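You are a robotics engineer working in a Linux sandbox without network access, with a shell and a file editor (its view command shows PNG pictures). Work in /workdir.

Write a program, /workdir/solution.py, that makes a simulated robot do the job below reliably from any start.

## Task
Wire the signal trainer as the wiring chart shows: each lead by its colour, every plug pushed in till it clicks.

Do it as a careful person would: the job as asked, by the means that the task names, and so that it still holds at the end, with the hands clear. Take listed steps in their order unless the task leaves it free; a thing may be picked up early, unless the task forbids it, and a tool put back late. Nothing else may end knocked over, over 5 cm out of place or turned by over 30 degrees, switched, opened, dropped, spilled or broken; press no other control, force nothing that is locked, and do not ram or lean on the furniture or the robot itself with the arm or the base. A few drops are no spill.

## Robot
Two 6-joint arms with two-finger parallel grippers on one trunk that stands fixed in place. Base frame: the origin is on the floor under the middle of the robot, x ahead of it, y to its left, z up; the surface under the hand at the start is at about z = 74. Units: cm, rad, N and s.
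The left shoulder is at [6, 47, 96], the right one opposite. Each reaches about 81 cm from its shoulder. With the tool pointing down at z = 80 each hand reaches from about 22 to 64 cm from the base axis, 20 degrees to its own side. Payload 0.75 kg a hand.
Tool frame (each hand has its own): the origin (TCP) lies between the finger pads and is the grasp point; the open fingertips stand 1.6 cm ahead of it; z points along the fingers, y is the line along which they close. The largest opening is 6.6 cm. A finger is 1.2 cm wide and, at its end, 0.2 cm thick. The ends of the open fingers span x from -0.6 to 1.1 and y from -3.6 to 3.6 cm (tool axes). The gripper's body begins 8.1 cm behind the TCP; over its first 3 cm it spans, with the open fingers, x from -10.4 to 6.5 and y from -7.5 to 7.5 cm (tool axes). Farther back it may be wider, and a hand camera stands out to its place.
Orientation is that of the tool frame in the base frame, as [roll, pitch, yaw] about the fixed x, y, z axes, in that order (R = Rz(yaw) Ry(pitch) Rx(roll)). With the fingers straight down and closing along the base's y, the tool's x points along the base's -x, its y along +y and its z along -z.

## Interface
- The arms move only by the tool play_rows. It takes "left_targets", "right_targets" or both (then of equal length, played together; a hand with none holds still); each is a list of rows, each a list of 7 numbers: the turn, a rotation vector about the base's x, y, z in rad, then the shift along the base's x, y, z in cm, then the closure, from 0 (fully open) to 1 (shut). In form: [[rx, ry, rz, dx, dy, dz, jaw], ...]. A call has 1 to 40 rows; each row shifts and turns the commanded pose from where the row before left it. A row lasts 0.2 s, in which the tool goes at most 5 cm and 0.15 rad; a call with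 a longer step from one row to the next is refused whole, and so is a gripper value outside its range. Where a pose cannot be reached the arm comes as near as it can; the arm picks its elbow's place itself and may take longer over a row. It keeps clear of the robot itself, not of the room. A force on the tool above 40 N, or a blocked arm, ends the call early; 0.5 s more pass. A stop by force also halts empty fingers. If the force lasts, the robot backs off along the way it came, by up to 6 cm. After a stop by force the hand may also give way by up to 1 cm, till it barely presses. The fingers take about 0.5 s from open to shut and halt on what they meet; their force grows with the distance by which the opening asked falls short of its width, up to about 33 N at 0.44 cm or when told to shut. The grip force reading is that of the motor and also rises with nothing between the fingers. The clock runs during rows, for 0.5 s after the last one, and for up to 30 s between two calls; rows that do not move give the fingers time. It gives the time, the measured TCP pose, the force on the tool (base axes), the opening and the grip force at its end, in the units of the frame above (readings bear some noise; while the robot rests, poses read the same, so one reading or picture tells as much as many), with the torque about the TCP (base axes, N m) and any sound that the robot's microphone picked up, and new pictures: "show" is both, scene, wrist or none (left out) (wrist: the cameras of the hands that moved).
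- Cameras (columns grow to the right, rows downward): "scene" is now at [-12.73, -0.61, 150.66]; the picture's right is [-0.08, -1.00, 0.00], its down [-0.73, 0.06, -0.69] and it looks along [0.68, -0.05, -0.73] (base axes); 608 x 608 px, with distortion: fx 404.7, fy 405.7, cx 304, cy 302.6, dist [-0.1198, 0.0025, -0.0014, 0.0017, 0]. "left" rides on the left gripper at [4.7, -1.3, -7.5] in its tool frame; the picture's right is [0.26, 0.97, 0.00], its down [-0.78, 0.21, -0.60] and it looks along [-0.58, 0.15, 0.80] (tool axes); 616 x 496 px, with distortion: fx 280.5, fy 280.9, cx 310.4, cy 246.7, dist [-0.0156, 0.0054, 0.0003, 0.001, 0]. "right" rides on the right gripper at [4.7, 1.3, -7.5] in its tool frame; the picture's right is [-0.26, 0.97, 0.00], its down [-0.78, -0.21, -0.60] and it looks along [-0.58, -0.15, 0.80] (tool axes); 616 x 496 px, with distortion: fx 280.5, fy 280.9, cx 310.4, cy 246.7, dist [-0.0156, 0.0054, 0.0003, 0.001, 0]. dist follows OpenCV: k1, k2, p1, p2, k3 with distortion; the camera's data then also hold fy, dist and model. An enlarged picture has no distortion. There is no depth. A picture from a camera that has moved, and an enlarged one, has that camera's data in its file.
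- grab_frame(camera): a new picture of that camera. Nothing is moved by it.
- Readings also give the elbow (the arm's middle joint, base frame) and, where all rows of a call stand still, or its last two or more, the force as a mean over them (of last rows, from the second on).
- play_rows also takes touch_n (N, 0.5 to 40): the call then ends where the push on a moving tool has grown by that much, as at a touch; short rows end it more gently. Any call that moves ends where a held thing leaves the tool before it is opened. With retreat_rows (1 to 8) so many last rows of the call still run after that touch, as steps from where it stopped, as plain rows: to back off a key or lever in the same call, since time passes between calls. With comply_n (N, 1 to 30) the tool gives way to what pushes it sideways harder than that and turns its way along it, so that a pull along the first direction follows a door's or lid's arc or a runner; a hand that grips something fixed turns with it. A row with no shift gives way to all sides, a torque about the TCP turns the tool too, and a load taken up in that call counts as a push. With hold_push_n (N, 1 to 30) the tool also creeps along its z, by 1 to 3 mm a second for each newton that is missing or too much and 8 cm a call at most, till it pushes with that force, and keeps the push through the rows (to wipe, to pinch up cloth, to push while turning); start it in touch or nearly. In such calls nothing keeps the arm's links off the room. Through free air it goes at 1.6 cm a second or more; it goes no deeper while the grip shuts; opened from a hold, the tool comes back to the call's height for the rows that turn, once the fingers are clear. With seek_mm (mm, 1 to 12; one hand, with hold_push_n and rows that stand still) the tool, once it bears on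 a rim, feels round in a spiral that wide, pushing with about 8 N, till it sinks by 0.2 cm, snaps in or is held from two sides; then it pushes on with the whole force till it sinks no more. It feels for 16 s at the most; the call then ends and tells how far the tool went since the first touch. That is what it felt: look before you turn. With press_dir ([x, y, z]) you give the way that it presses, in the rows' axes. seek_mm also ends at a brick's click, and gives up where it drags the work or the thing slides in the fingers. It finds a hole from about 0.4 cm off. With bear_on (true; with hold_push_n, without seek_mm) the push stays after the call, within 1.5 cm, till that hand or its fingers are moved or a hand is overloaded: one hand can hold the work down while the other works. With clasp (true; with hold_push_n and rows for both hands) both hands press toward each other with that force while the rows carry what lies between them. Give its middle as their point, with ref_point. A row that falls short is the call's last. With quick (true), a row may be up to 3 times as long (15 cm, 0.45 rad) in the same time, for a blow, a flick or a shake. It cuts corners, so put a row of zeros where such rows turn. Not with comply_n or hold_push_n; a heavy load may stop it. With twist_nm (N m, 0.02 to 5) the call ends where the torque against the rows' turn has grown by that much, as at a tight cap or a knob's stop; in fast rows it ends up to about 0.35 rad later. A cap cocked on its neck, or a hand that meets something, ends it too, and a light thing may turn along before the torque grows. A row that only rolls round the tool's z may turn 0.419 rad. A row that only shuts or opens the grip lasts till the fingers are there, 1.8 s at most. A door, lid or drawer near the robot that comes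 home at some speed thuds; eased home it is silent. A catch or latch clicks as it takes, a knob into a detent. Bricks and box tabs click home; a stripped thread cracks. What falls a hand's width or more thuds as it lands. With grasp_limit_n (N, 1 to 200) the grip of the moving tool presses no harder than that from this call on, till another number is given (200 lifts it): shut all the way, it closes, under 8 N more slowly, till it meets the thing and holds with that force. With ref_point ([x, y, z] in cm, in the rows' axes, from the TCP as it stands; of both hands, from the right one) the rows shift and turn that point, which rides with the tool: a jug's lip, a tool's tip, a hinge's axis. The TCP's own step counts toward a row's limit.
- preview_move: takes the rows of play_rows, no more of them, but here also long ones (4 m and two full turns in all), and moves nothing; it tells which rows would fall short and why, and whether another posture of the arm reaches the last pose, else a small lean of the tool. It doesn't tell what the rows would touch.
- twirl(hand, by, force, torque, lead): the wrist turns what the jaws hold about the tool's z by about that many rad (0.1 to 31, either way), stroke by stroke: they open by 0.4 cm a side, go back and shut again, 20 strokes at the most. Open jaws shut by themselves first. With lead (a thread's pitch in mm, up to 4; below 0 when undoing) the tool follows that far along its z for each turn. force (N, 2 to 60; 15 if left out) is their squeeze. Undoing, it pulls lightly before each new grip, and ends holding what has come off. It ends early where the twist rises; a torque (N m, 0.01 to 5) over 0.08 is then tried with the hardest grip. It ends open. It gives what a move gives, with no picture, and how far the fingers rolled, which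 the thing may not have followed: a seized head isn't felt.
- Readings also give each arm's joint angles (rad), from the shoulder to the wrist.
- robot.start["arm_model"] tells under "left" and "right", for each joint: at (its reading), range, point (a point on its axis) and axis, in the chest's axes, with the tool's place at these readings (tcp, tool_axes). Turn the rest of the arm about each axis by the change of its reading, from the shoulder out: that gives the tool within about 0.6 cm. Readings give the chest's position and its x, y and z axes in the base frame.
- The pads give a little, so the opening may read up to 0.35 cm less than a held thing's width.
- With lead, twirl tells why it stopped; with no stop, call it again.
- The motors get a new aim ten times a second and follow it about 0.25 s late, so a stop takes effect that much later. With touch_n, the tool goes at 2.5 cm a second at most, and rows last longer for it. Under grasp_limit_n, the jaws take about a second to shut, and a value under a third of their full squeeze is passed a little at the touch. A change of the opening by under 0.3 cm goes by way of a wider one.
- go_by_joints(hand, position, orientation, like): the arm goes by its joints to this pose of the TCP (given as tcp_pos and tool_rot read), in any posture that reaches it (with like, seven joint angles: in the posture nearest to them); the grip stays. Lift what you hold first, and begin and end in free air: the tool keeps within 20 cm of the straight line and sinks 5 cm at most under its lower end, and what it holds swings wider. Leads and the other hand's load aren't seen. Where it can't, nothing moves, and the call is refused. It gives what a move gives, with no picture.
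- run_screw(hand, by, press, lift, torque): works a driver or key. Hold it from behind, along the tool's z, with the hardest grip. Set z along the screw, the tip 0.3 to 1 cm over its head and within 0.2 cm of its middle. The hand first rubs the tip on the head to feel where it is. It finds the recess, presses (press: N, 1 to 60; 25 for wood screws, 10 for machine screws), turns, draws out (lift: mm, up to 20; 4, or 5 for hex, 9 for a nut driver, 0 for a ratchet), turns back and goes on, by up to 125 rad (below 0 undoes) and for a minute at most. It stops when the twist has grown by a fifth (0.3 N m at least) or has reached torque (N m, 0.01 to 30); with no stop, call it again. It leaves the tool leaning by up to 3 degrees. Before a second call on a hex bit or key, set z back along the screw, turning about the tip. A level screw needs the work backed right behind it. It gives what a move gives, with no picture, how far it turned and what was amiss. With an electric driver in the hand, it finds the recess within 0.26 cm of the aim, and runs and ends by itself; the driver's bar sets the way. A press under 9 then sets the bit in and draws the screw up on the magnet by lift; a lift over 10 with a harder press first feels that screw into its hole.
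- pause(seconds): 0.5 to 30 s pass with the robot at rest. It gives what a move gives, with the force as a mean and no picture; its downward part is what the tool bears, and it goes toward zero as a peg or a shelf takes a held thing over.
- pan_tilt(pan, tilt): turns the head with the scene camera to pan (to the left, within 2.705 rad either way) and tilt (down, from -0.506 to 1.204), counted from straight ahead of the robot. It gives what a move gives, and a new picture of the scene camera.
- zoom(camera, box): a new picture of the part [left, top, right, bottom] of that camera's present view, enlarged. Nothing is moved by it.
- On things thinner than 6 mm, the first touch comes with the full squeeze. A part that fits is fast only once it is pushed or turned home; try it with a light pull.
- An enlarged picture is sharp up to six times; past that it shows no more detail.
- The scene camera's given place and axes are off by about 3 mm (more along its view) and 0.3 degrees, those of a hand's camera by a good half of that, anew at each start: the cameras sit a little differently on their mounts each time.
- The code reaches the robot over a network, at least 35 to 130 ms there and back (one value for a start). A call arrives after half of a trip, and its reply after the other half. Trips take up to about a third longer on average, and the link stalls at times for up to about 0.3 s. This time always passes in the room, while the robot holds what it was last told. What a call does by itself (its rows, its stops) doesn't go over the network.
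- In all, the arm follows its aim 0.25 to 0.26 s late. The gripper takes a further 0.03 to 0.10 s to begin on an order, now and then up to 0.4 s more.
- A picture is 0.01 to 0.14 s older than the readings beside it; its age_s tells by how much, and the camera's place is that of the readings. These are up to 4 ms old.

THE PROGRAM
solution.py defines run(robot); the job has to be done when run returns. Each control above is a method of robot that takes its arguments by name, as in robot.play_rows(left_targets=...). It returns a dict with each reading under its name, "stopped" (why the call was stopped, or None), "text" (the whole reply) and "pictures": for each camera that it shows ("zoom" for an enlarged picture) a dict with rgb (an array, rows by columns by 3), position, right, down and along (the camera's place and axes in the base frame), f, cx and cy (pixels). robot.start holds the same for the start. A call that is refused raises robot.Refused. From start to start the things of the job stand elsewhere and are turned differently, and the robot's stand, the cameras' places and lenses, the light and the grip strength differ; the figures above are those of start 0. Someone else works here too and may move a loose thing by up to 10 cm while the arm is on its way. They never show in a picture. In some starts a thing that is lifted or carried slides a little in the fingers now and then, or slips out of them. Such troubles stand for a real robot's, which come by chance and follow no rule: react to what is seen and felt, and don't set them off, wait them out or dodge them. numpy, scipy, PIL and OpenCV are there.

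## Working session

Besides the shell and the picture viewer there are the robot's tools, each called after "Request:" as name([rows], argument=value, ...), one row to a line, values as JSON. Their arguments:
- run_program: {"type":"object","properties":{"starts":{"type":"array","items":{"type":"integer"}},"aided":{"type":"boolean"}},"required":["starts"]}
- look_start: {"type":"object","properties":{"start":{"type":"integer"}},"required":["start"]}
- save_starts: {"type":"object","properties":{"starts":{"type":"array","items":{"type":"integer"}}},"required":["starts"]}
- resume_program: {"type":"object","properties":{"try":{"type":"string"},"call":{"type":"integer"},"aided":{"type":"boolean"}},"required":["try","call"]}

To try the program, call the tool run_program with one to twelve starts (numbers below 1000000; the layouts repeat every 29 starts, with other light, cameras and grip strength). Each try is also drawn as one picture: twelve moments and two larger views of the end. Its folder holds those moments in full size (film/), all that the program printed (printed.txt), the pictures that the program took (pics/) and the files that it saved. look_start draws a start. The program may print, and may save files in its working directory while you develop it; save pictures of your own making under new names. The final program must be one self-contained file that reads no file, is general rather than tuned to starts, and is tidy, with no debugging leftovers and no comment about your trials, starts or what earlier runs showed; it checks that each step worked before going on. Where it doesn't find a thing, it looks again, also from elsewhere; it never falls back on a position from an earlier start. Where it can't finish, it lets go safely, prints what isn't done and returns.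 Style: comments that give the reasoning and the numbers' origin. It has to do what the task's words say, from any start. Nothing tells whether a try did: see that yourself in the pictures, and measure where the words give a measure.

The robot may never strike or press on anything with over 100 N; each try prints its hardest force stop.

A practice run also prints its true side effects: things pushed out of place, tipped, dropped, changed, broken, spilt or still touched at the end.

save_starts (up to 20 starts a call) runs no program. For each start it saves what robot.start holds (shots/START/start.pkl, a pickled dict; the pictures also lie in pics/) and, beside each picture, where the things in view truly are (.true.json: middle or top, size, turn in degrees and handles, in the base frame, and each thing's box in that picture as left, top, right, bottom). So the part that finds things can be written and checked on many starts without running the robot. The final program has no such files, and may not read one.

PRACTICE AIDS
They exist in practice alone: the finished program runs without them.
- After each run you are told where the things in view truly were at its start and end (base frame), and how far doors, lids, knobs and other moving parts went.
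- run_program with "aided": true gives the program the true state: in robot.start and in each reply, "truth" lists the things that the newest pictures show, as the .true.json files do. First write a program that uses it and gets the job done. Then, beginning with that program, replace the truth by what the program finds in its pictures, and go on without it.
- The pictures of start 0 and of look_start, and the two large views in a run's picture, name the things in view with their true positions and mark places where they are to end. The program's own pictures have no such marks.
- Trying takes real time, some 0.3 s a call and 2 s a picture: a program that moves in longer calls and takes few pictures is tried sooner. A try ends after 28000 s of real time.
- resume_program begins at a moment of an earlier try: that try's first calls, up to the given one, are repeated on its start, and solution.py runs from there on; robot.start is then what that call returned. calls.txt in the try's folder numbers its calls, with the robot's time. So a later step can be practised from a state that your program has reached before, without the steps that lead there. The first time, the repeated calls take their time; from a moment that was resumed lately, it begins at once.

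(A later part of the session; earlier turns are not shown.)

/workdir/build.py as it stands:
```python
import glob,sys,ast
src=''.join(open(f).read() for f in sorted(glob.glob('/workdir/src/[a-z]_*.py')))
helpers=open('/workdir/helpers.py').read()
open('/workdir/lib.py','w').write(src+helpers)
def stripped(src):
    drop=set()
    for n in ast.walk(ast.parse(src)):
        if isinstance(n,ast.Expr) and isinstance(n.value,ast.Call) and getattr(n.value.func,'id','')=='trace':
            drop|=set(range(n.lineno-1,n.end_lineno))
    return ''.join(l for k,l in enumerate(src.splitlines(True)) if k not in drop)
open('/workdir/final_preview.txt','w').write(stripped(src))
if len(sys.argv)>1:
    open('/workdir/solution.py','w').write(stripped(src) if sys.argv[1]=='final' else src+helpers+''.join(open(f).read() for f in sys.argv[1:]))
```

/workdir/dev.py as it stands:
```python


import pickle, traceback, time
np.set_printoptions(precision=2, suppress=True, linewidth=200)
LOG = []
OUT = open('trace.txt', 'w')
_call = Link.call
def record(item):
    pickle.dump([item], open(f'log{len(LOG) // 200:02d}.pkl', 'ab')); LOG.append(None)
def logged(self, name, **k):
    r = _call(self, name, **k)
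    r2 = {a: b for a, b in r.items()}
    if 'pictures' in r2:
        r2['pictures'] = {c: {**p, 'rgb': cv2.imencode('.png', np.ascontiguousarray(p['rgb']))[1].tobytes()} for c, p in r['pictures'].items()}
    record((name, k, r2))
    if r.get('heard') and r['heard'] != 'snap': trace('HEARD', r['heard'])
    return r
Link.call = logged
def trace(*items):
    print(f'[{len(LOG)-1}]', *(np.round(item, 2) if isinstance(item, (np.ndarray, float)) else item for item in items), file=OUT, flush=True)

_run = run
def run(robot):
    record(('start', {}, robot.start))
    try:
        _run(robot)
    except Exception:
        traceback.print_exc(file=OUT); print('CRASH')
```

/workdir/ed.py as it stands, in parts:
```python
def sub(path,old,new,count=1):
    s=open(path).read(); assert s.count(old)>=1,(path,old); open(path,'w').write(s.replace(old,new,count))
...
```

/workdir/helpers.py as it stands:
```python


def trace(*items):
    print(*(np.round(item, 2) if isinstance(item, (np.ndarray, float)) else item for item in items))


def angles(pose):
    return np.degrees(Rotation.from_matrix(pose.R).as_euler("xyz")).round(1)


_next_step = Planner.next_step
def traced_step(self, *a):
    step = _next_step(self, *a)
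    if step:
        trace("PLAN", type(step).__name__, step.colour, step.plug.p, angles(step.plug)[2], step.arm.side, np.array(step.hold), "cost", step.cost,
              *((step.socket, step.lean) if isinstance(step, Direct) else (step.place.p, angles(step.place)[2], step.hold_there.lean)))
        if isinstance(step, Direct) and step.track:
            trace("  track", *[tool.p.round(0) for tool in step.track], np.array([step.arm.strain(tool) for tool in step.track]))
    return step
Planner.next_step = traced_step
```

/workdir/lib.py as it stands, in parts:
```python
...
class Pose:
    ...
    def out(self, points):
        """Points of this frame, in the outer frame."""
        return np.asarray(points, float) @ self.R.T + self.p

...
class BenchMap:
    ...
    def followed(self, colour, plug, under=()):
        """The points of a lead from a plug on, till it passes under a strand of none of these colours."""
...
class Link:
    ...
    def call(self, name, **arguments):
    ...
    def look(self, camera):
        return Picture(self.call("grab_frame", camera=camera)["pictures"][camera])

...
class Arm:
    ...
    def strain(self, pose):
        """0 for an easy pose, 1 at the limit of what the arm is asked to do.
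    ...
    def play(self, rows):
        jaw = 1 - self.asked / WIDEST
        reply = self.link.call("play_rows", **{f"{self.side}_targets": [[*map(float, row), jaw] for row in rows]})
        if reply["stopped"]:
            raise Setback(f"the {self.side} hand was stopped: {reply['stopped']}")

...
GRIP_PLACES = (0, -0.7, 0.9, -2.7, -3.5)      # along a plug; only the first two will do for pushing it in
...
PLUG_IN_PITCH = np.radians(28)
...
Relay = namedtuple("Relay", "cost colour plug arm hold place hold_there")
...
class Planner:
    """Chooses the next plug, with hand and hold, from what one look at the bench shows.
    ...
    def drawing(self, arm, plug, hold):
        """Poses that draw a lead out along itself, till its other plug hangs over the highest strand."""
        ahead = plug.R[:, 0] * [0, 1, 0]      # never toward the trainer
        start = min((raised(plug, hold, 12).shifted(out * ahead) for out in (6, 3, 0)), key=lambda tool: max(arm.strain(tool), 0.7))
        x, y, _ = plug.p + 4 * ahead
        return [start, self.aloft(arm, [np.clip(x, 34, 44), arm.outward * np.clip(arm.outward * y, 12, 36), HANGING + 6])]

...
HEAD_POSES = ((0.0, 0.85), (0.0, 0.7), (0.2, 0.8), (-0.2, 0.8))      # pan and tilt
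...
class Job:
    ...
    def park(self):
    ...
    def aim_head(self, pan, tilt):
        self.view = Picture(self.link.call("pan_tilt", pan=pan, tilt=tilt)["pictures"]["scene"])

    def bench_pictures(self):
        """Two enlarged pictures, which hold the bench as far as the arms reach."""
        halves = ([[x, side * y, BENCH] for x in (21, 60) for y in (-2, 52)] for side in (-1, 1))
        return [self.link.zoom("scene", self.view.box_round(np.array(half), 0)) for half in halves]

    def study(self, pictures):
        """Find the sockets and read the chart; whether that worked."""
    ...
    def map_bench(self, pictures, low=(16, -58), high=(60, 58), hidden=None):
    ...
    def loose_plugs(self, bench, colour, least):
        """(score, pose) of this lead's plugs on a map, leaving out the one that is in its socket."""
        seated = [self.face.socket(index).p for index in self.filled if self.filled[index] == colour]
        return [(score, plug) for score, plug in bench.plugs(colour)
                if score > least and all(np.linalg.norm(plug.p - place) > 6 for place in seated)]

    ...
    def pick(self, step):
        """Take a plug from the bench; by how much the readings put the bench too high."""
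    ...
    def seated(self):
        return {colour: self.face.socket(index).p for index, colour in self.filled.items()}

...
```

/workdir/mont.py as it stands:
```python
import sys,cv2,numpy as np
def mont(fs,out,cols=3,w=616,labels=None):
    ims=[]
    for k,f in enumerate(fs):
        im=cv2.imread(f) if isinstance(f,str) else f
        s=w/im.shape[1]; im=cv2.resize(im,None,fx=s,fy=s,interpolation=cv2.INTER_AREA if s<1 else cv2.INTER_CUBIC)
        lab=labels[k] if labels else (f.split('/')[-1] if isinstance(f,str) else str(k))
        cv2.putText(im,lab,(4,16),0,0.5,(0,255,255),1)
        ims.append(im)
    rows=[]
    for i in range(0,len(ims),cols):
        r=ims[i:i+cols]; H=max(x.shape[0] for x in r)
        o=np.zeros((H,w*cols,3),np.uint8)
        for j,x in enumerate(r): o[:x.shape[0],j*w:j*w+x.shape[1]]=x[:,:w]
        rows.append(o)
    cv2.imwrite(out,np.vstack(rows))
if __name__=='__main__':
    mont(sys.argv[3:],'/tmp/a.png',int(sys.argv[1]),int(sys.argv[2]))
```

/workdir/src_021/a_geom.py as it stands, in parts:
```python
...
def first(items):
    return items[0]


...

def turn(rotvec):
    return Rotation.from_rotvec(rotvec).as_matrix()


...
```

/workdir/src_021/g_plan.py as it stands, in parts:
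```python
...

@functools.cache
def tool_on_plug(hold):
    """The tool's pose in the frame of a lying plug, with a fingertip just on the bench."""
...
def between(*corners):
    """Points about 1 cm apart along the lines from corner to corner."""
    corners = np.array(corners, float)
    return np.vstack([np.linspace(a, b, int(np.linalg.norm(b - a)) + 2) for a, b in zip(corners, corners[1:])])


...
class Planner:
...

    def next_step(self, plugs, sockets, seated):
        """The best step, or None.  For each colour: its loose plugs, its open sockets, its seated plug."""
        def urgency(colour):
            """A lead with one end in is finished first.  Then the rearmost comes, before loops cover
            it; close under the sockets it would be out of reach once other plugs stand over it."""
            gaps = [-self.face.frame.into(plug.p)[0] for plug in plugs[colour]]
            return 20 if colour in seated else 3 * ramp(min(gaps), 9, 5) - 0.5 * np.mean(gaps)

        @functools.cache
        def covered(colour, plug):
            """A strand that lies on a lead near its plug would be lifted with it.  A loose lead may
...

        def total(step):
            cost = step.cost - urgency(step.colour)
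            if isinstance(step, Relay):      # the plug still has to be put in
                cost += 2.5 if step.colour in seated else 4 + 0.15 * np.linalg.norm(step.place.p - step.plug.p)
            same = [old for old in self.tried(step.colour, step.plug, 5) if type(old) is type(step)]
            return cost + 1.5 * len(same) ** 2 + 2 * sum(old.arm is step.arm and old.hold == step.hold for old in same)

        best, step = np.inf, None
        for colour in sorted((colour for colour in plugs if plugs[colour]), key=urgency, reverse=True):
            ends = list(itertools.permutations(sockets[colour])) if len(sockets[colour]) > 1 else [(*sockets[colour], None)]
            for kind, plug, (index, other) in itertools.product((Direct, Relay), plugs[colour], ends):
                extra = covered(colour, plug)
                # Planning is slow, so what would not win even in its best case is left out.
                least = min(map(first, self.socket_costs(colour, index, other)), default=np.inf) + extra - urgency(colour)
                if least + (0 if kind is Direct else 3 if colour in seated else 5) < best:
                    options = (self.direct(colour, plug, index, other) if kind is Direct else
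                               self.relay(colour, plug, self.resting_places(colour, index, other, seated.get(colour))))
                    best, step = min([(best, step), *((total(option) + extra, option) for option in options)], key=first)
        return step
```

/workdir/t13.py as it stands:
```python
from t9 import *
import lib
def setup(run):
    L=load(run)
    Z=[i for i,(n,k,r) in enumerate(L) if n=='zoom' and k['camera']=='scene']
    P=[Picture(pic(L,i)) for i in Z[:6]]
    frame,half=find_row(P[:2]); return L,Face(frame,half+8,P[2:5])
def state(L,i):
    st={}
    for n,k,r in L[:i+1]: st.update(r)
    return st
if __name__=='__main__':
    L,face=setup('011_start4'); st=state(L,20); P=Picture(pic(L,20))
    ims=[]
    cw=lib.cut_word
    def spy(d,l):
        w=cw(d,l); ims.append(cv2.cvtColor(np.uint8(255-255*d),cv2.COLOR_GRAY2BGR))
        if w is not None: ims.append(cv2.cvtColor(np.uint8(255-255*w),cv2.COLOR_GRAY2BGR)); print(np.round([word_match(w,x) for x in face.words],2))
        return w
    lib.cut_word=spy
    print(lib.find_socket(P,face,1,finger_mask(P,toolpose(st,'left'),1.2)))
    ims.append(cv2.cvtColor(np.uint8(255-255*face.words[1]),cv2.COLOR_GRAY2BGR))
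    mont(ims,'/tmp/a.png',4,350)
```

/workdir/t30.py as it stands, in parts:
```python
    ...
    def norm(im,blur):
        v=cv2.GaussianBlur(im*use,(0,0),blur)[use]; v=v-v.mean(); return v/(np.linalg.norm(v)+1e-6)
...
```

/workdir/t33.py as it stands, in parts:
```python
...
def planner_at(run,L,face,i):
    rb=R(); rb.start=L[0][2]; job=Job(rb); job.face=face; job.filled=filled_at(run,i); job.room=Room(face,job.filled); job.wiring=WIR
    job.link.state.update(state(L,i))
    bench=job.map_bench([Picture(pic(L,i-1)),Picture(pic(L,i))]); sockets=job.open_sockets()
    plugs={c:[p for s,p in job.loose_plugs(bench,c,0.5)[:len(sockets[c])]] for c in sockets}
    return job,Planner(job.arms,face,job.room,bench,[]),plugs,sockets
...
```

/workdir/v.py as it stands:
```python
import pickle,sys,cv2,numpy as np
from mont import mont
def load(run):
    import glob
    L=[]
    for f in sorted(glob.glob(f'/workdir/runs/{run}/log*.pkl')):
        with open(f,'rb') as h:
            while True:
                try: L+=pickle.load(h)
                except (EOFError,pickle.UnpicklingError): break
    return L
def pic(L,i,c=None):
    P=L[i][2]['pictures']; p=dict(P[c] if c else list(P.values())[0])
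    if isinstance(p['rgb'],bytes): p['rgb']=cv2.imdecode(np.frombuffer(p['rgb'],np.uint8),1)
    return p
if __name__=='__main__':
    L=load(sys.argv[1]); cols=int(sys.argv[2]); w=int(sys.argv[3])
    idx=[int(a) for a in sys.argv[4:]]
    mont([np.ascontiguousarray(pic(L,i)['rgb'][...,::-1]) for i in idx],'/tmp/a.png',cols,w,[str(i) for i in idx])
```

```bash
cd /workdir && ls runs | tr '\n' ' ' | sed 's/_start/:/g' | cut -c1-1500; python3 sc.py 2 021_start124:0 021_start131:0 021_start132:0 021_start136:0 019_start62:0 021_start123:0 021_start142:0 017_start11:0
```

```text
003:0 004:0 005:0 006:0 007:1 007:13 007:16 007:4 008:2 008:3 009:0 010:0 010:1 010:16 010:4 011:0 011:1 011:16 011:4 012:0 012:1 012:16 012:2 012:3 012:4 013:0 013:1 013:16 013:2 013:3 013:4 013:5 013:6 013:7 013:8 014:2 014:3 014:4 014:5 014:6 014:8 015:0 015:1 015:10 015:16 015:2 015:3 015:4 015:5 015:6 015:7 015:8 015:9 016:1 016:10 016:16 016:6 016:8 016:9 017:1 017:10 017:11 017:12 017:14 017:15 017:16 017:17 017:18 017:6 017:8 017:9 018:44 018:45 018:46 018:48 018:49 018:50 018:51 018:52 018:53 018:54 018:55 018:56 019:58 019:60 019:61 019:62 019:63 019:65 019:71 019:79 019:84 019:85 020:101 020:102 020:103 020:104 020:105 020:106 020:107 020:115 021:117 021:123 021:124 021:130 021:131 021:132 021:136 021:138 021:142 021:144 022:136 
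```

View /tmp/a.png

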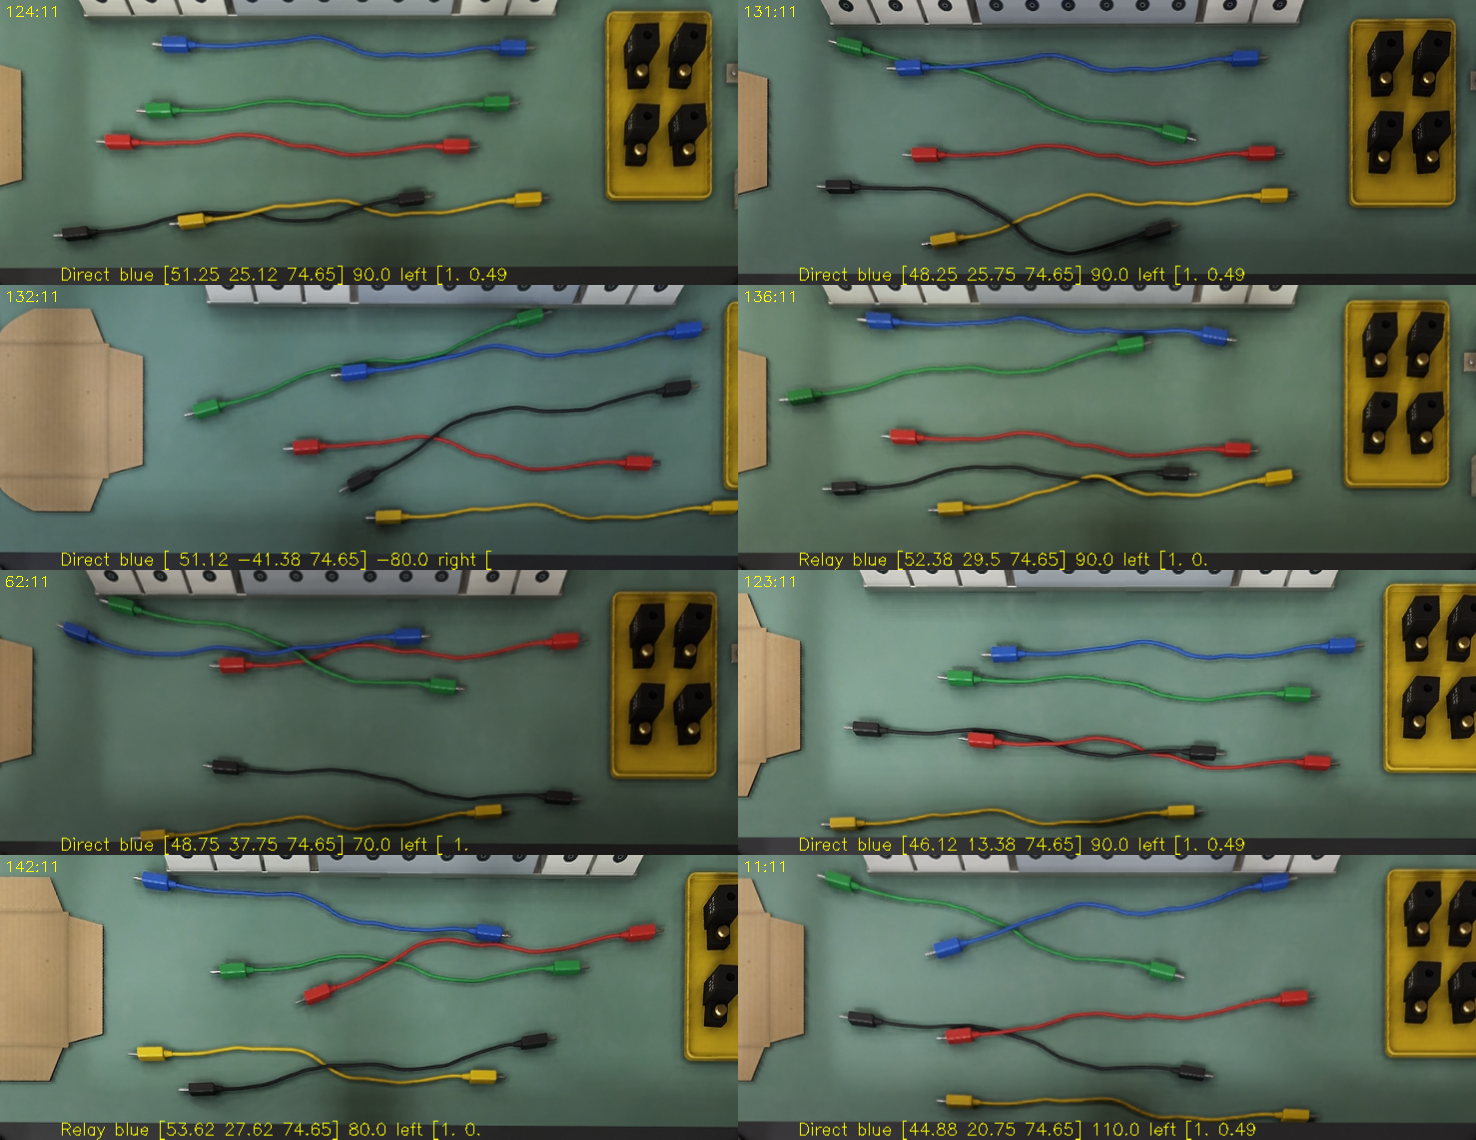

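```bash
cd /workdir && cat > xdraw.py <<'E'

# ---- experiment: draw one lead out of a twist and film it
import os
def run(robot):
    record(('start', {}, robot.start))
    n=int(os.getcwd().split('start')[-1]); colour,end,variant=CASES[n]
    job=Job(robot); job.park(); job.aim_head(*HEAD_POSES[0]); job.study(job.bench_pictures())
    pl=Planner(job.arms,job.face,job.room,job.map_bench(job.bench_pictures()),[])
    plug=max((p for s,p in job.loose_plugs(pl.bench,colour,0.5)[:2]),key=lambda p:end*p.p[1])
    arm=job.arms[0 if end>0 else 1]
    holds=pl.holds(arm,colour,plug,[True],[PLUG_IN_PITCH],GRIP_PLACES[:2]) or pl.holds(arm,colour,plug,[True],[0,0.25],GRIP_PLACES)
    hold=holds[0][1]; trace(colour,end,variant,plug.p,np.array(hold))
    job.pick(Relay(0,colour,plug,arm,hold,None,None))
    track=VARIANTS[variant](pl,arm,plug,hold); trace(*[t.p for t in track],np.array([arm.strain(t) for t in track]))
    rows=arm.rows(track,SPEED)[0]; job.aim_head(0.35*end,0.85)
    for k in range(0,len(rows),CHUNK):
        arm.play(rows[k:k+CHUNK]); job.link.look('scene')
    job.link.call('pause',seconds=2); job.link.look('scene')
SPEED,CHUNK=2.0,4
VARIANTS={'now':lambda pl,arm,plug,hold:pl.drawing(arm,plug,hold)}
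E
cat > xcases.py <<'E'
CASES={165:('yellow',1,'now'),194:('yellow',-1,'now'),223:('black',1,'now'),252:('black',-1,'now')}
E
python3 build.py dev.py xdraw.py xcases.py
```

```text
(no output)
```

Request:
run_program(starts=[165,194,223,252], aided=true)

```text
start 165: the program ran to its end; ended at 42 s after 45 calls; force stops 0; side effects: patch yellow a is still touched; picture: runs/023_start165/film.png
truly, at the start (base frame, cm): yellow lead middle [30.0, -0.9, 74.4]; yellow plug middle [27.5, 20.7, 74.6], turned -21.0 degrees; yellow plug middle [31.6, -22.5, 74.6], turned -166.0 degrees; black lead middle [32.0, 12.7, 74.4]; black plug middle [30.1, 34.5, 74.6], turned -167.0 degrees; black plug middle [32.1, -9.1, 74.6], turned 40.0 degrees; red lead middle [36.2, 4.8, 74.3]; red plug middle [36.9, 26.8, 74.6], turned -95.0 degrees; red plug middle [35.2, -17.1, 74.6], turned -54.0 degrees; green lead middle [45.7, 18.6, 74.3]; green plug middle [42.1, 40.2, 74.6], turned -48.0 degrees; green plug middle [48.8, -3.2, 74.6], turned -47.0 degrees; blue lead middle [51.6, 7.9, 74.3]; blue plug middle [52.0, 29.9, 74.6], turned 74.0 degrees; blue plug middle [50.0, -14.2, 74.6], turned 108.0 degrees; solenoid coil middle [37.7, -34.8, 76.1], turned -93.0 degrees
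truly, at the end (base frame, cm): yellow lead middle [26.7, 24.3, 109.2]; yellow plug middle [34.2, 24.3, 128.5], turned 3.0 degrees; yellow plug middle [23.9, 24.3, 87.3], turned -177.0 degrees; black lead middle [35.1, 23.8, 74.5]; black plug middle [32.8, 42.4, 74.6], turned -14.0 degrees; black plug middle [21.5, 17.8, 74.6], turned 119.0 degrees; red lead middle [36.2, 4.8, 74.3]; red plug middle [36.9, 26.8, 74.6], turned -82.0 degrees; red plug middle [35.2, -17.1, 74.6], turned -49.0 degrees; green lead middle [45.7, 18.6, 74.3]; green plug middle [42.1, 40.2, 74.6], turned -48.0 degrees; green plug middle [48.8, -3.2, 74.6], turned -47.0 degrees; blue lead middle [51.6, 7.9, 74.3]; blue plug middle [52.0, 29.9, 74.6], turned 74.0 degrees; blue plug middle [50.0, -14.2, 74.6], turned 108.0 degrees; silencer middle [32.0, -50.5, 77.4], turned 90.0 degrees
truly, parts that move: flat card box lid flap turns from 90 (shut) to 0 (open) degrees: 0 at the start, 0 to 0 on the way, 0 at the end

start 194: the program ran to its end; ended at 41 s after 44 calls; force stops 0; side effects: patch yellow b is still touched; picture: runs/023_start194/film.png
truly, at the start (base frame, cm): yellow lead middle [30.0, -0.9, 74.4]; yellow plug middle [27.5, 20.7, 74.6], turned -21.0 degrees; yellow plug middle [31.6, -22.5, 74.6], turned -166.0 degrees; black lead middle [32.0, 12.7, 74.4]; black plug middle [30.1, 34.5, 74.6], turned -167.0 degrees; black plug middle [32.1, -9.1, 74.6], turned 40.0 degrees; red lead middle [36.2, 4.8, 74.3]; red plug middle [36.9, 26.8, 74.6], turned -95.0 degrees; red plug middle [35.2, -17.1, 74.6], turned -54.0 degrees; green lead middle [45.7, 18.6, 74.3]; green plug middle [42.1, 40.2, 74.6], turned -48.0 degrees; green plug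 middle [48.8, -3.2, 74.6], turned -47.0 degrees; blue lead middle [51.6, 7.9, 74.3]; blue plug middle [52.0, 29.9, 74.6], turned 74.0 degrees; blue plug middle [50.0, -14.2, 74.6], turned 108.0 degrees; solenoid coil middle [37.7, -34.8, 76.1], turned -93.0 degrees
truly, at the end (base frame, cm): yellow lead middle [29.3, -25.8, 109.4]; yellow plug middle [29.0, -24.8, 87.3], turned 2.0 degrees; yellow plug middle [35.2, -26.1, 128.9], turned 175.0 degrees; black lead middle [29.3, 11.3, 74.3]; black plug middle [30.2, 33.2, 74.6], turned -13.0 degrees; black plug middle [31.7, -10.1, 74.6], turned 15.0 degrees; red lead middle [36.2, 4.8, 74.3]; red plug middle [36.9, 26.8, 74.6], turned -95.0 degrees; red plug middle [35.2, -17.1, 74.6], turned -54.0 degrees; green lead middle [45.7, 18.6, 74.3]; green plug middle [42.1, 40.2, 74.6], turned -48.0 degrees; green plug middle [48.8, -3.2, 74.6], turned -47.0 degrees; blue lead middle [51.6, 7.9, 74.3]; blue plug middle [52.0, 29.9, 74.6], turned 74.0 degrees; blue plug middle [50.0, -14.2, 74.6], turned 108.0 degrees; flat card box lid flap middle [40.5, 47.2, 74.1], turned to 0.0 degrees (shut 90.0, open 0.0)
truly, parts that move: flat card box lid flap turns from 90 (shut) to 0 (open) degrees: 0 at the start, 0 to 0 on the way, 0 at the end

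start 223: the program ran to its end; ended at 41 s after 45 calls; force stops 0; side effects: patch black a is still touched; picture: runs/023_start223/film.png
truly, at the start (base frame, cm): yellow lead middle [30.0, -0.9, 74.4]; yellow plug middle [27.5, 20.7, 74.6], turned -21.0 degrees; yellow plug middle [31.6, -22.5, 74.6], turned -166.0 degrees; black lead middle [32.0, 12.7, 74.4]; black plug middle [30.1, 34.5, 74.6], turned -167.0 degrees; black plug middle [32.1, -9.1, 74.6], turned 40.0 degrees; red lead middle [36.2, 4.8, 74.3]; red plug middle [36.9, 26.8, 74.6], turned -95.0 degrees; red plug middle [35.2, -17.1, 74.6], turned -54.0 degrees; green lead middle [45.7, 18.6, 74.3]; green plug middle [42.1, 40.2, 74.6], turned -48.0 degrees; green plug middle [48.8, -3.2, 74.6], turned -47.0 degrees; blue lead middle [51.6, 7.9, 74.3]; blue plug middle [52.0, 29.9, 74.6], turned 74.0 degrees; blue plug middle [50.0, -14.2, 74.6], turned 108.0 degrees; solenoid coil middle [37.7, -34.8, 76.1], turned -93.0 degrees
truly, at the end (base frame, cm): yellow lead middle [30.9, 6.2, 74.3]; yellow plug middle [26.3, 27.2, 74.6], turned -7.0 degrees; yellow plug middle [31.2, -15.6, 74.6], turned -76.0 degrees; black lead middle [28.0, 35.0, 108.8]; black plug middle [34.2, 35.4, 128.2], turned 0.0 degrees; black plug middle [27.5, 34.4, 86.8], turned -176.0 degrees; red lead middle [36.2, 4.8, 74.3]; red plug middle [36.9, 26.8, 74.6], turned -95.0 degrees; red plug middle [35.2, -17.1, 74.6], turned -54.0 degrees; green lead middle [45.7, 18.6, 74.3]; green plug middle [42.1, 40.2, 74.6], turned -48.0 degrees; green plug middle [48.8, -3.2, 74.6], turned -47.0 degrees; blue lead middle [51.6, 7.9, 74.3]; blue plug middle [52.0, 29.9, 74.6], turned 74.0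 degrees; blue plug middle [50.0, -14.2, 74.6], turned 108.0 degrees; silencer middle [32.0, -50.5, 77.4], turned 90.0 degrees
truly, parts that move: flat card box lid flap turns from 90 (shut) to 0 (open) degrees: 0 at the start, 0 to 0 on the way, 0 at the end

start 252: the program ran to its end; ended at 43 s after 45 calls; force stops 0; side effects: patch black b is still touched; picture: runs/023_start252/film.png
truly, at the start (base frame, cm): yellow lead middle [30.0, -0.9, 74.4]; yellow plug middle [27.5, 20.7, 74.6], turned -21.0 degrees; yellow plug middle [31.6, -22.5, 74.6], turned -166.0 degrees; black lead middle [32.0, 12.7, 74.4]; black plug middle [30.1, 34.5, 74.6], turned -167.0 degrees; black plug middle [32.1, -9.1, 74.6], turned 40.0 degrees; red lead middle [36.2, 4.8, 74.3]; red plug middle [36.9, 26.8, 74.6], turned -95.0 degrees; red plug middle [35.2, -17.1, 74.6], turned -54.0 degrees; green lead middle [45.7, 18.6, 74.3]; green plug middle [42.1, 40.2, 74.6], turned -48.0 degrees; green plug middle [48.8, -3.2, 74.6], turned -47.0 degrees; blue lead middle [51.6, 7.9, 74.3]; blue plug middle [52.0, 29.9, 74.6], turned 74.0 degrees; blue plug middle [50.0, -14.2, 74.6], turned 108.0 degrees; solenoid coil middle [37.7, -34.8, 76.1], turned -93.0 degrees
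truly, at the end (base frame, cm): yellow lead middle [22.7, -7.1, 74.8]; yellow plug middle [30.6, 10.3, 74.6], turned -54.0 degrees; yellow plug middle [30.5, -25.5, 74.6], turned -138.0 degrees; black lead middle [30.2, -11.7, 108.3]; black plug middle [29.8, -11.3, 86.2], turned -2.0 degrees; black plug middle [35.3, -11.5, 128.8], turned 172.0 degrees; red lead middle [36.2, 4.8, 74.3]; red plug middle [36.9, 26.8, 74.6], turned -95.0 degrees; red plug middle [35.2, -17.1, 74.6], turned -54.0 degrees; green lead middle [45.7, 18.6, 74.3]; green plug middle [42.1, 40.2, 74.6], turned -48.0 degrees; green plug middle [48.8, -3.2, 74.6], turned -47.0 degrees; blue lead middle [51.6, 7.9, 74.3]; blue plug middle [52.0, 29.9, 74.6], turned 74.0 degrees; blue plug middle [50.0, -14.2, 74.6], turned 108.0 degrees; flat card box lid flap middle [40.5, 47.2, 74.1], turned to 0.0 degrees (shut 90.0, open 0.0)
truly, parts that move: flat card box lid flap turns from 90 (shut) to 0 (open) degrees: 0 at the start, 0 to 0 on the way, 0 at the end
```

```bash
cd /workdir && cat > t55.py <<'E'
from v import *
ims=[];names=[]
for run in sys.argv[1:]:
    L=load(run); I=[i for i,l in enumerate(L) if l[0]=='grab_frame' and l[1]['camera']=='scene']
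    I=[I[k] for k in np.linspace(0,len(I)-1,8).round().astype(int)]
    for i in I: ims.append(cv2.convertScaleAbs(pic(L,i)['rgb'][60:500,90:520,::-1],alpha=1.3)); names.append(f'{run[9:]}:{i}')
mont(ims,'/tmp/a.png',4,400,names)
E
python3 t55.py 023_start165 023_start252
```

```text
(no output)
```

View /tmp/a.png

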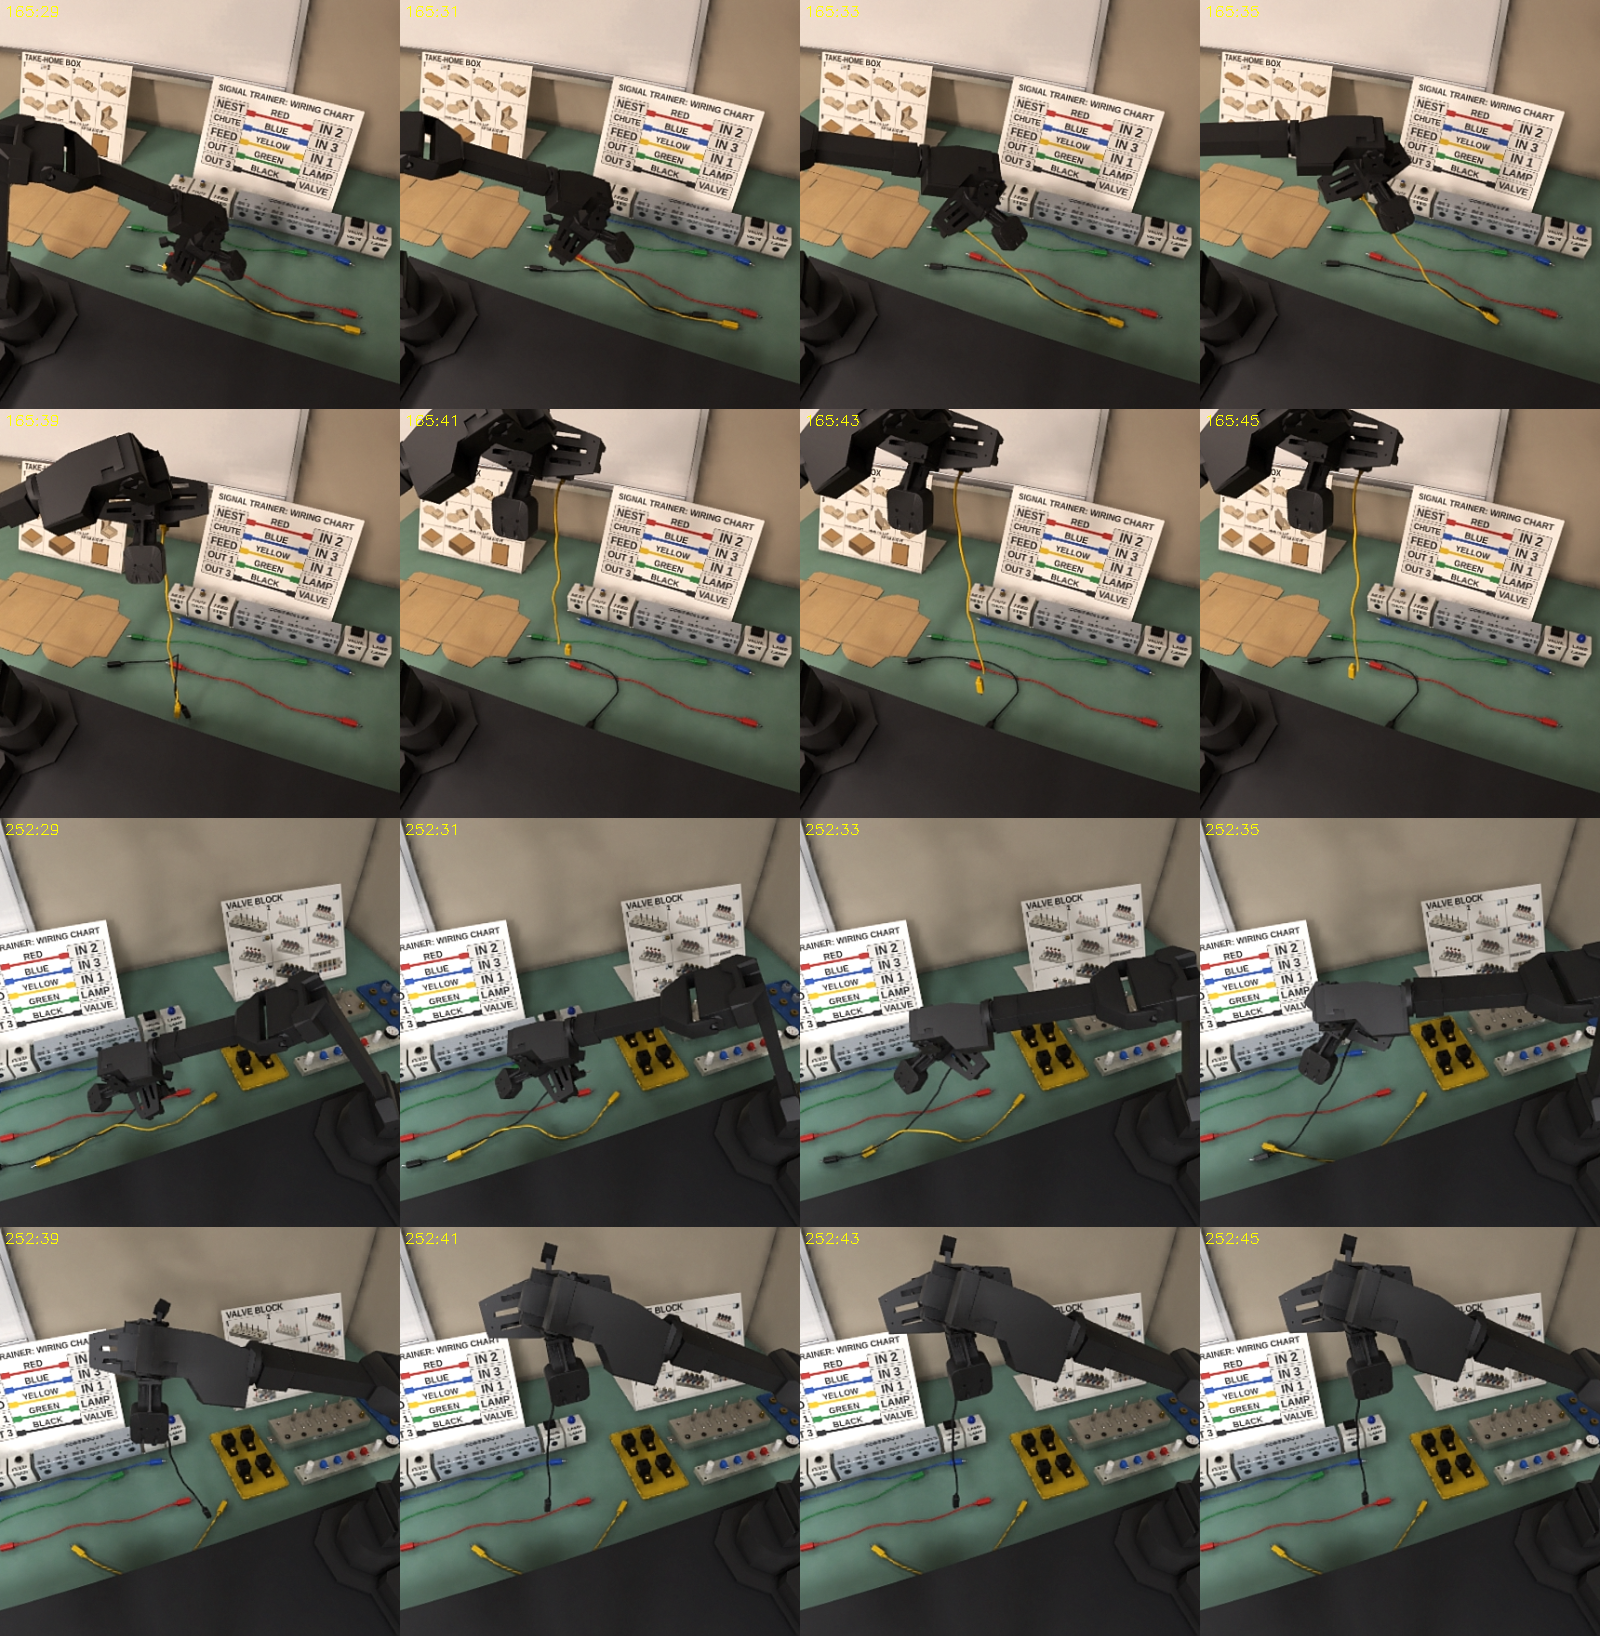

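```bash
cd /workdir && cat > t56.py <<'E'
from t33 import *
import glob
for arg in sys.argv[1:]:
    run,*idx=arg.split(':'); L,face=setup(run)
    for i in map(int,idx or [11]):
        job,pl,plugs,sockets=planner_at(run,L,face,i); b=pl.bench; seated=job.seated(); out=[]
        for c in plugs:
            if c in seated: continue
            for p in sorted(plugs[c],key=lambda p:-p.p[1]):
                clear=np.linalg.norm(b.followed(c,p)-p.p,axis=1).max(); beyond=b.followed(c,p,under=seated)
                buried=any(np.linalg.norm(beyond-e.p,axis=1).min()>4 for e in plugs[c])
                if clear<40 or buried: out.append(f'{c} y{p.p[1]:.0f} {clear:.0f}{"B" if buried else ""}')
        print(run[9:],int(run[9:])%29,i,list(seated),out)
E
python3 t56.py 021_start136:11:364 018_start49 020_start107 021_start124 017_start8 021_start123 019_start65 021_start142 019_start84 021_start131 021_start132 019_start62 017_start11; for r in 021_start124 021_start123 018_start49 019_start65 017_start8; do echo $r; grep PLAN runs/$r/trace.txt | awk '{printf "%s %s %s y%s; ", $1,$3,$4,$6}'; echo; done
```

```text
136 20 11 [] ['yellow y20 17B', 'yellow y-22 26B', 'black y34 34B', 'black y-9 9B']
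136 20 364 ['blue', 'red', 'green'] ['yellow y20 15B', 'yellow y-22 27B', 'black y34 35B', 'black y-9 9B']
49 20 11 [] ['yellow y21 17B', 'yellow y-22 26B', 'black y35 34B', 'black y-9 9B']
107 20 11 [] ['yellow y21 17B', 'yellow y-22 26B', 'black y35 34B', 'black y-8 9B']
124 8 11 [] ['yellow y23 22B', 'yellow y-21 21B', 'black y38 17B', 'black y-6 21B']
8 8 11 [] ['yellow y22 22B', 'yellow y-21 21B', 'black y37 22B', 'black y-6 21B']
123 7 11 [] ['red y16 21B', 'red y-27 22B', 'black y31 26B', 'black y-12 20B']
65 7 11 [] ['red y16 21B', 'red y-27 22B', 'black y31 33B', 'black y-13 21B']
142 26 11 [] ['yellow y28 22B', 'yellow y-15 20B', 'green y18 20B', 'green y-26 22B']
84 26 11 [] ['yellow y29 23B', 'yellow y-14 20B', 'green y18 20B', 'green y-25 22B', 'black y22 47B', 'black y-58 5B']
131 15 11 [] ['yellow y21 9B', 'yellow y-22 34B', 'green y33 7B', 'green y-9 29B']
132 16 11 [] ['red y8 16B', 'red y-35 27B', 'green y21 19B', 'green y-21 24B']
62 4 11 [] ['red y18 9B', 'red y-25 33B', 'green y32 22B', 'green y-10 20B']
11 11 11 [] ['green y35 22B', 'green y-7 20B', 'black y32 19B', 'black y-11 26B']
021_start124
[11] Direct blue y25.12; [57] Direct blue y29.; [98] Direct green y43.5; [147] Relay green y33.75; [172] Direct green y44.88; [225] Direct red y32.5; [270] Direct red y30.62; [311] Direct yellow y23.12; [357] Direct yellow y34.; [401] Relay black y-2.5; [428] Direct black y-1.25; [483] Direct black y29.25; 
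021_start123
[11] Direct blue y13.38; [60] Direct blue y20.75; [104] Direct green y40.88; [148] Direct green y37.38; [192] Direct yellow y34.12; [235] Direct yellow y31.25; [277] Relay black y33.12; [310] Direct black y44.75; [357] Direct black y37.25; [399] Direct red y31.62; [445] Relay red y29.38; [473] Direct red y10.88; 
018_start49
[11] Relay blue y30.12; [34] Direct blue y23.12; [78] Direct blue y29.25; [115] Direct red y27.; [158] Direct red y27.38; [201] Direct yellow y20.88; [243] Direct yellow y30.; [283] Relay green y-2.5; [308] Direct green y42.12; [349] Direct green y28.12; [388] Relay black y40.; [410] Direct black y3.38; [452] Relay black y-9.25; [476] Direct black y43.88; 
019_start65
[11] Direct blue y13.12; [61] Direct blue y30.12; [108] Direct green y40.75; [155] Direct green y35.88; [198] Direct red y16.12; [244] Direct red y23.12; [287] Direct black y-9.38; [334] Direct black y31.; [375] Relay yellow y33.75; [401] Direct yellow y13.62; [449] Direct yellow y22.12; 
017_start8
[11] Direct blue y24.5; [51] Direct blue y26.62; [88] Direct green y43.62; [125] Direct green y29.; [165] Direct red y31.88; [208] Direct red y28.62; [246] Direct yellow y22.38; [286] Direct yellow y29.75; [327] Relay black y-2.88; [349] Direct black y-2.5; [394] Direct black y27.62; [422] Direct black y45.5; 
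```

```bash
cd /workdir && python3 - <<'E'
from ed import *
between('src/g_plan.py','''        @functools.cache
        def covered(''','        def total(step)','')
sub('src/g_plan.py','''    def next_step(self, plugs, sockets, seated):
        """The best step, or None.  For each colour: its loose plugs, its open sockets, its seated plug."""
''','''    def hazards(self, plugs, seated):
        """For each plug of a loose lead, the cost of the strands that lifting it would take along.

        A loose lead that is lifted too may fall off the bench, so what lies on top goes first.  Of two
        that are twisted together, an end that passes over first comes free; one that passes under
        first winds the other lead round itself."""
        ends = {plug: colour for colour in plugs if colour not in seated for plug in plugs[colour]}
        clear = {plug: self.bench.followed(colour, plug) for plug, colour in ends.items()}
        stops = {plug: points[np.argmax(distances(points, plug.p))] for plug, points in clear.items()}
        buried = [plug for plug, colour in ends.items() if any(
            distances(self.bench.followed(colour, plug, under=seated), end.p).min() > 4 for end in plugs[colour])]
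        costs = {}
        for plug, colour in ends.items():
            costs[plug] = np.interp(np.linalg.norm(stops[plug] - plug.p), (8, 20, 35, 40), (4, 1, 0.5, 0))
            if plug in buried:
                over = any(ends[other] != colour and distances(clear[plug], stops[other]).min() < 1.0 for other in buried)
                costs[plug] = 3 * costs[plug] + (4 if over else 22)
        return costs

    def next_step(self, plugs, sockets, seated):
        """The best step, or None.  For each colour: its loose plugs, its open sockets, its seated plug."""
''')
sub('src/g_plan.py','''        best, step = np.inf, None
        for colour in sorted(''','''        best, step, hazards = np.inf, None, self.hazards(plugs, seated)
        for colour in sorted(''')
sub('src/g_plan.py','extra = covered(colour, plug)','extra = hazards.get(plug, 0)')
sub('src/a_geom.py','def turn(rotvec):','''def distances(points, point):
    return np.linalg.norm(points - point, axis=-1)


def turn(rotvec):''')
open('t56.py','w').write('''from t33 import *
for arg in sys.argv[1:]:
    run,*idx=arg.split(':'); L,face=setup(run)
    for i in map(int,idx or [11]):
        job,pl,plugs,sockets=planner_at(run,L,face,i); H=pl.hazards(plugs,job.seated())
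        print(run[9:],int(run[9:])%29,i,list(job.seated()),[f'{c} y{p.p[1]:.0f} {H[p]:.1f}' for c in plugs for p in plugs[c] if H.get(p,0)>0.2])
        if idx: pl.next_step(plugs,sockets,job.seated())
''')
E
python3 build.py; python3 t56.py 021_start136:11:364 018_start49:201 020_start107 021_start124:311 017_start8 021_start123:277 019_start65:198 021_start142 019_start84 021_start131 021_start132 019_start62 017_start11
```

```text
136 20 11 [] ['yellow y-22 6.4', 'yellow y20 27.4', 'black y34 5.6', 'black y-9 33.2']
PLAN Relay blue [52.38 29.5  74.65] 90.0 left [1.   0.   0.35 0.   0.  ] cost 3.42 [41.37 17.69 74.65] 34.3 0.0
136 20 364 ['blue', 'red', 'green'] ['yellow y-22 6.3', 'yellow y20 28.9', 'black y34 5.5', 'black y-9 33.2']
PLAN Relay yellow [ 32.   -22.5   74.65] -80.0 right [1.   0.26 0.   0.   0.  ] cost 2.74 [37.36  4.15 74.65] 5.7 -0.31
49 20 201 ['blue', 'red'] ['yellow y-22 6.4', 'yellow y21 27.6', 'green y-2 3.8', 'green y40 3.8', 'black y35 5.6', 'black y-9 33.0']
PLAN Direct green [42.38 40.25 74.65] 100.0 left [1.   0.49 0.   0.   0.  ] cost 10.03 6 0.35
  track [42. 45. 87.] [ 41.  36. 128.] [ 42.  35. 122.] [42.  1. 90.] [0.   0.   0.   0.41]
107 20 11 [] ['yellow y-22 6.4', 'yellow y21 27.3', 'black y35 5.6', 'black y-8 33.1']
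124 8 311 ['blue', 'green', 'red'] ['yellow y-21 24.9', 'yellow y23 6.8', 'black y38 24.8', 'black y-6 6.9']
PLAN Direct yellow [28.12 23.12 74.65] 100.0 left [1.   0.49 0.   0.   0.  ] cost 0.27 3 0.0
  track [28. 28. 87.] [ 33.  27. 128.] [ 41.  39. 123.] [41.  9. 94.] [0 0 0 0]
8 8 11 [] ['yellow y-21 24.9', 'yellow y22 6.8', 'black y37 24.8', 'black y-6 6.9']
123 7 277 ['blue', 'green', 'yellow'] ['red y-27 25.6', 'red y16 34.0', 'black y31 1.2', 'black y-12 1.1']
PLAN Relay black [ 33.12 -12.25  74.65] -80.0 right [1.  0.  0.  0.9 0. ] cost 3.78 [ 43.58 -16.03  74.65] -34.5 0.0
65 7 198 ['blue', 'green'] ['red y-27 24.9', 'red y16 24.8']
PLAN Relay black [ 33.   -12.5   74.65] -80.0 right [0.  0.  0.  0.9 0. ] cost 3.63 [ 43.31 -16.21  74.65] -34.1 0.0
142 26 11 [] ['yellow y-15 25.0', 'yellow y28 24.8', 'green y-26 24.8', 'green y18 25.0']
84 26 11 [] ['yellow y-14 25.0', 'yellow y29 24.7', 'green y-25 24.8', 'green y18 25.0', 'black y22 4.0', 'black y-58 34.0']
131 15 11 [] ['yellow y-22 23.6', 'yellow y21 33.5', 'green y-9 24.1', 'green y33 34.0']
132 16 11 [] ['red y-35 24.3', 'red y8 27.9', 'green y-21 24.6', 'green y21 25.9']
62 4 11 [] ['red y18 33.1', 'red y-25 23.7', 'green y-10 7.1', 'green y32 24.8']
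11 11 11 [] ['green y-7 25.0', 'green y35 24.8', 'black y-11 24.4', 'black y32 25.6']
```

```bash
cd /workdir && grep -E "PLAN|SETBACK|PLUGS|hover" runs/021_start130/trace.txt | cut -c1-170 | sed -n '1,200p' | grep -B3 -A1 SETBACK | head -40; grep -B4 SETBACK runs/021_start142/trace.txt | cut -c1-200
```

```text
[196]   hover fit 0.76 [ 42.66 -29.37  74.37] [  0.9   0.7 -92.7] 0.81
[239] PLUGS red:0.85(33 18 90),0.80(34 -25 -90) yellow:0.89(23 -11 -90),0.86(24 32 90) black:0.67(30 -23 140)
[239] PLAN Direct black [ 30.38 -23.38  74.65] 140.0 right [1.   0.49 0.   0.   0.  ] cost 0.13 9 0.09
[241] SETBACK the black plug is not where the head saw it
[246] PLUGS red:0.85(33 18 90),0.80(34 -25 -90) yellow:0.89(23 -11 -90),0.86(24 32 90) black:0.66(30 -23 130)
[246] PLAN Direct black [ 30.5  -23.25  74.65] 130.0 right [ 1.    0.49 -0.17 -0.7   0.  ] cost 1.11 9 0.09
[248] SETBACK the black plug is not where the head saw it
[253] PLUGS red:0.85(33 18 90),0.80(34 -25 -80) yellow:0.89(23 -11 -90),0.86(24 32 90) black:0.66(30 -23 140)
[253] PLAN Relay black [ 30.38 -23.38  74.65] 140.0 right [0.  0.  0.  0.9 0. ] cost 1.33 [ 42.71 -20.08  74.65] -34.3 0.0
[255] SETBACK the black plug is not where the head saw it
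[260] PLUGS red:0.85(33 18 90),0.80(34 -25 -80) yellow:0.89(23 -11 -90),0.86(24 32 90) black:0.67(30 -23 130)
[260] PLAN Relay black [ 30.5  -23.25  74.65] 130.0 right [0. 0. 0. 0. 0.] cost 2.55 [ 42.71 -20.08  74.65] -34.3 0.0
[262] SETBACK the black plug is not where the head saw it
[267] PLUGS red:0.85(33 18 90),0.80(34 -25 -80) yellow:0.89(23 -11 -90),0.86(24 32 90) black:0.66(31 -23 130)
[267] PLAN Relay black [ 30.62 -23.38  74.65] 130.0 right [1.   0.26 0.   0.9  0.  ] cost 3.08 [ 42.71 -20.08  74.65] -34.3 0.0
[269] SETBACK the black plug is not where the head saw it
[274] PLUGS red:0.85(33 18 90),0.80(34 -25 -90) yellow:0.90(23 -11 -90),0.86(24 32 90) black:0.66(30 -23 140)
[274] PLAN Direct black [ 30.38 -23.38  74.65] 140.0 right [ 1.    0.49  0.   -0.7   0.  ] cost 1.91 9 0.09
[276] SETBACK the black plug is not where the head saw it
[281] PLUGS red:0.85(33 18 90),0.80(34 -25 -90) yellow:0.89(23 -11 -90),0.86(24 32 90) black:0.68(30 -23 140)
[281] PLAN Relay black [ 30.25 -23.25  74.65] 140.0 right [1.   0.26 0.   0.   0.  ] cost 4.32 [ 42.71 -20.08  74.65] -34.3 0.0
[283] SETBACK the black plug is not where the head saw it
[288] PLUGS red:0.85(33 18 90),0.80(34 -25 -90) yellow:0.90(23 -11 -90),0.86(24 32 90) black:0.68(30 -23 140)
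[564]   seated 4 red 999999999999997000
[564] PLUGS red:0.68(38 11 -170)
[564] PLAN Relay red [38.25 11.   74.65] -170.0 left [1.  0.  0.  0.9 0. ] cost 2.28 [39.6  15.59 74.65] 33.8 0.0
[564]   travel left [37.63 10.89 84.55] [-6.25]
[566] SETBACK the red plug is not where the head saw it
```

```bash
cd /workdir && grep -E "PLAN|hover" runs/021_start130/trace.txt | cut -c1-130 | sed -n '17,20p'; grep -A3 SETBACK runs/021_start142/trace.txt | cut -c1-150| head; python3 - <<'E'
from v import *
L=load('021_start130'); M=load('021_start142'); N=load('021_start123'); K=load('019_start65')
c=lambda a: np.ascontiguousarray(cv2.convertScaleAbs(a[...,::-1],alpha=1.3))
ims=[c(pic(L,238)['rgb'][230:470,0:300]),c(pic(L,241)['rgb']),c(pic(L,255)['rgb']),c(pic(M,564)['rgb'][200:440,308:608]),c(pic(M,566)['rgb']),c(pic(N,277)['rgb'][220:460,308:608]),c(pic(N,276)['rgb'][220:460,0:300]),c(pic(K,198)['rgb'][220:460,308:608])]
mont(ims,'/tmp/a.png',4,460)
E
```

```text
[281] PLAN Relay black [ 30.25 -23.25  74.65] 140.0 right [1.   0.26 0.   0.   0.  ] cost 4.32 [ 42.71 -20.08  74.65] -34.3 0.0
[288] PLAN Direct red [33.25 18.38 74.65] 90.0 left [1.   0.49 0.   0.   0.  ] cost 0.87 4 0.17
[290]   hover fit 0.84 [33.25 19.18 74.36] [ 0.6  1.  95.9] 0.97
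[335] PLAN Direct red [28.   24.38 74.65] 60.0 left [ 1.    0.49 -0.35  0.    0.  ] cost 1.42 0 -0.17
[566] SETBACK the red plug is not where the head saw it
[568]   travel left [ 30.  42. 100.] [-6.25]
[571]   seated 5 blue 999999999999999000
[571]   seated 1 blue 999999999999990000
```

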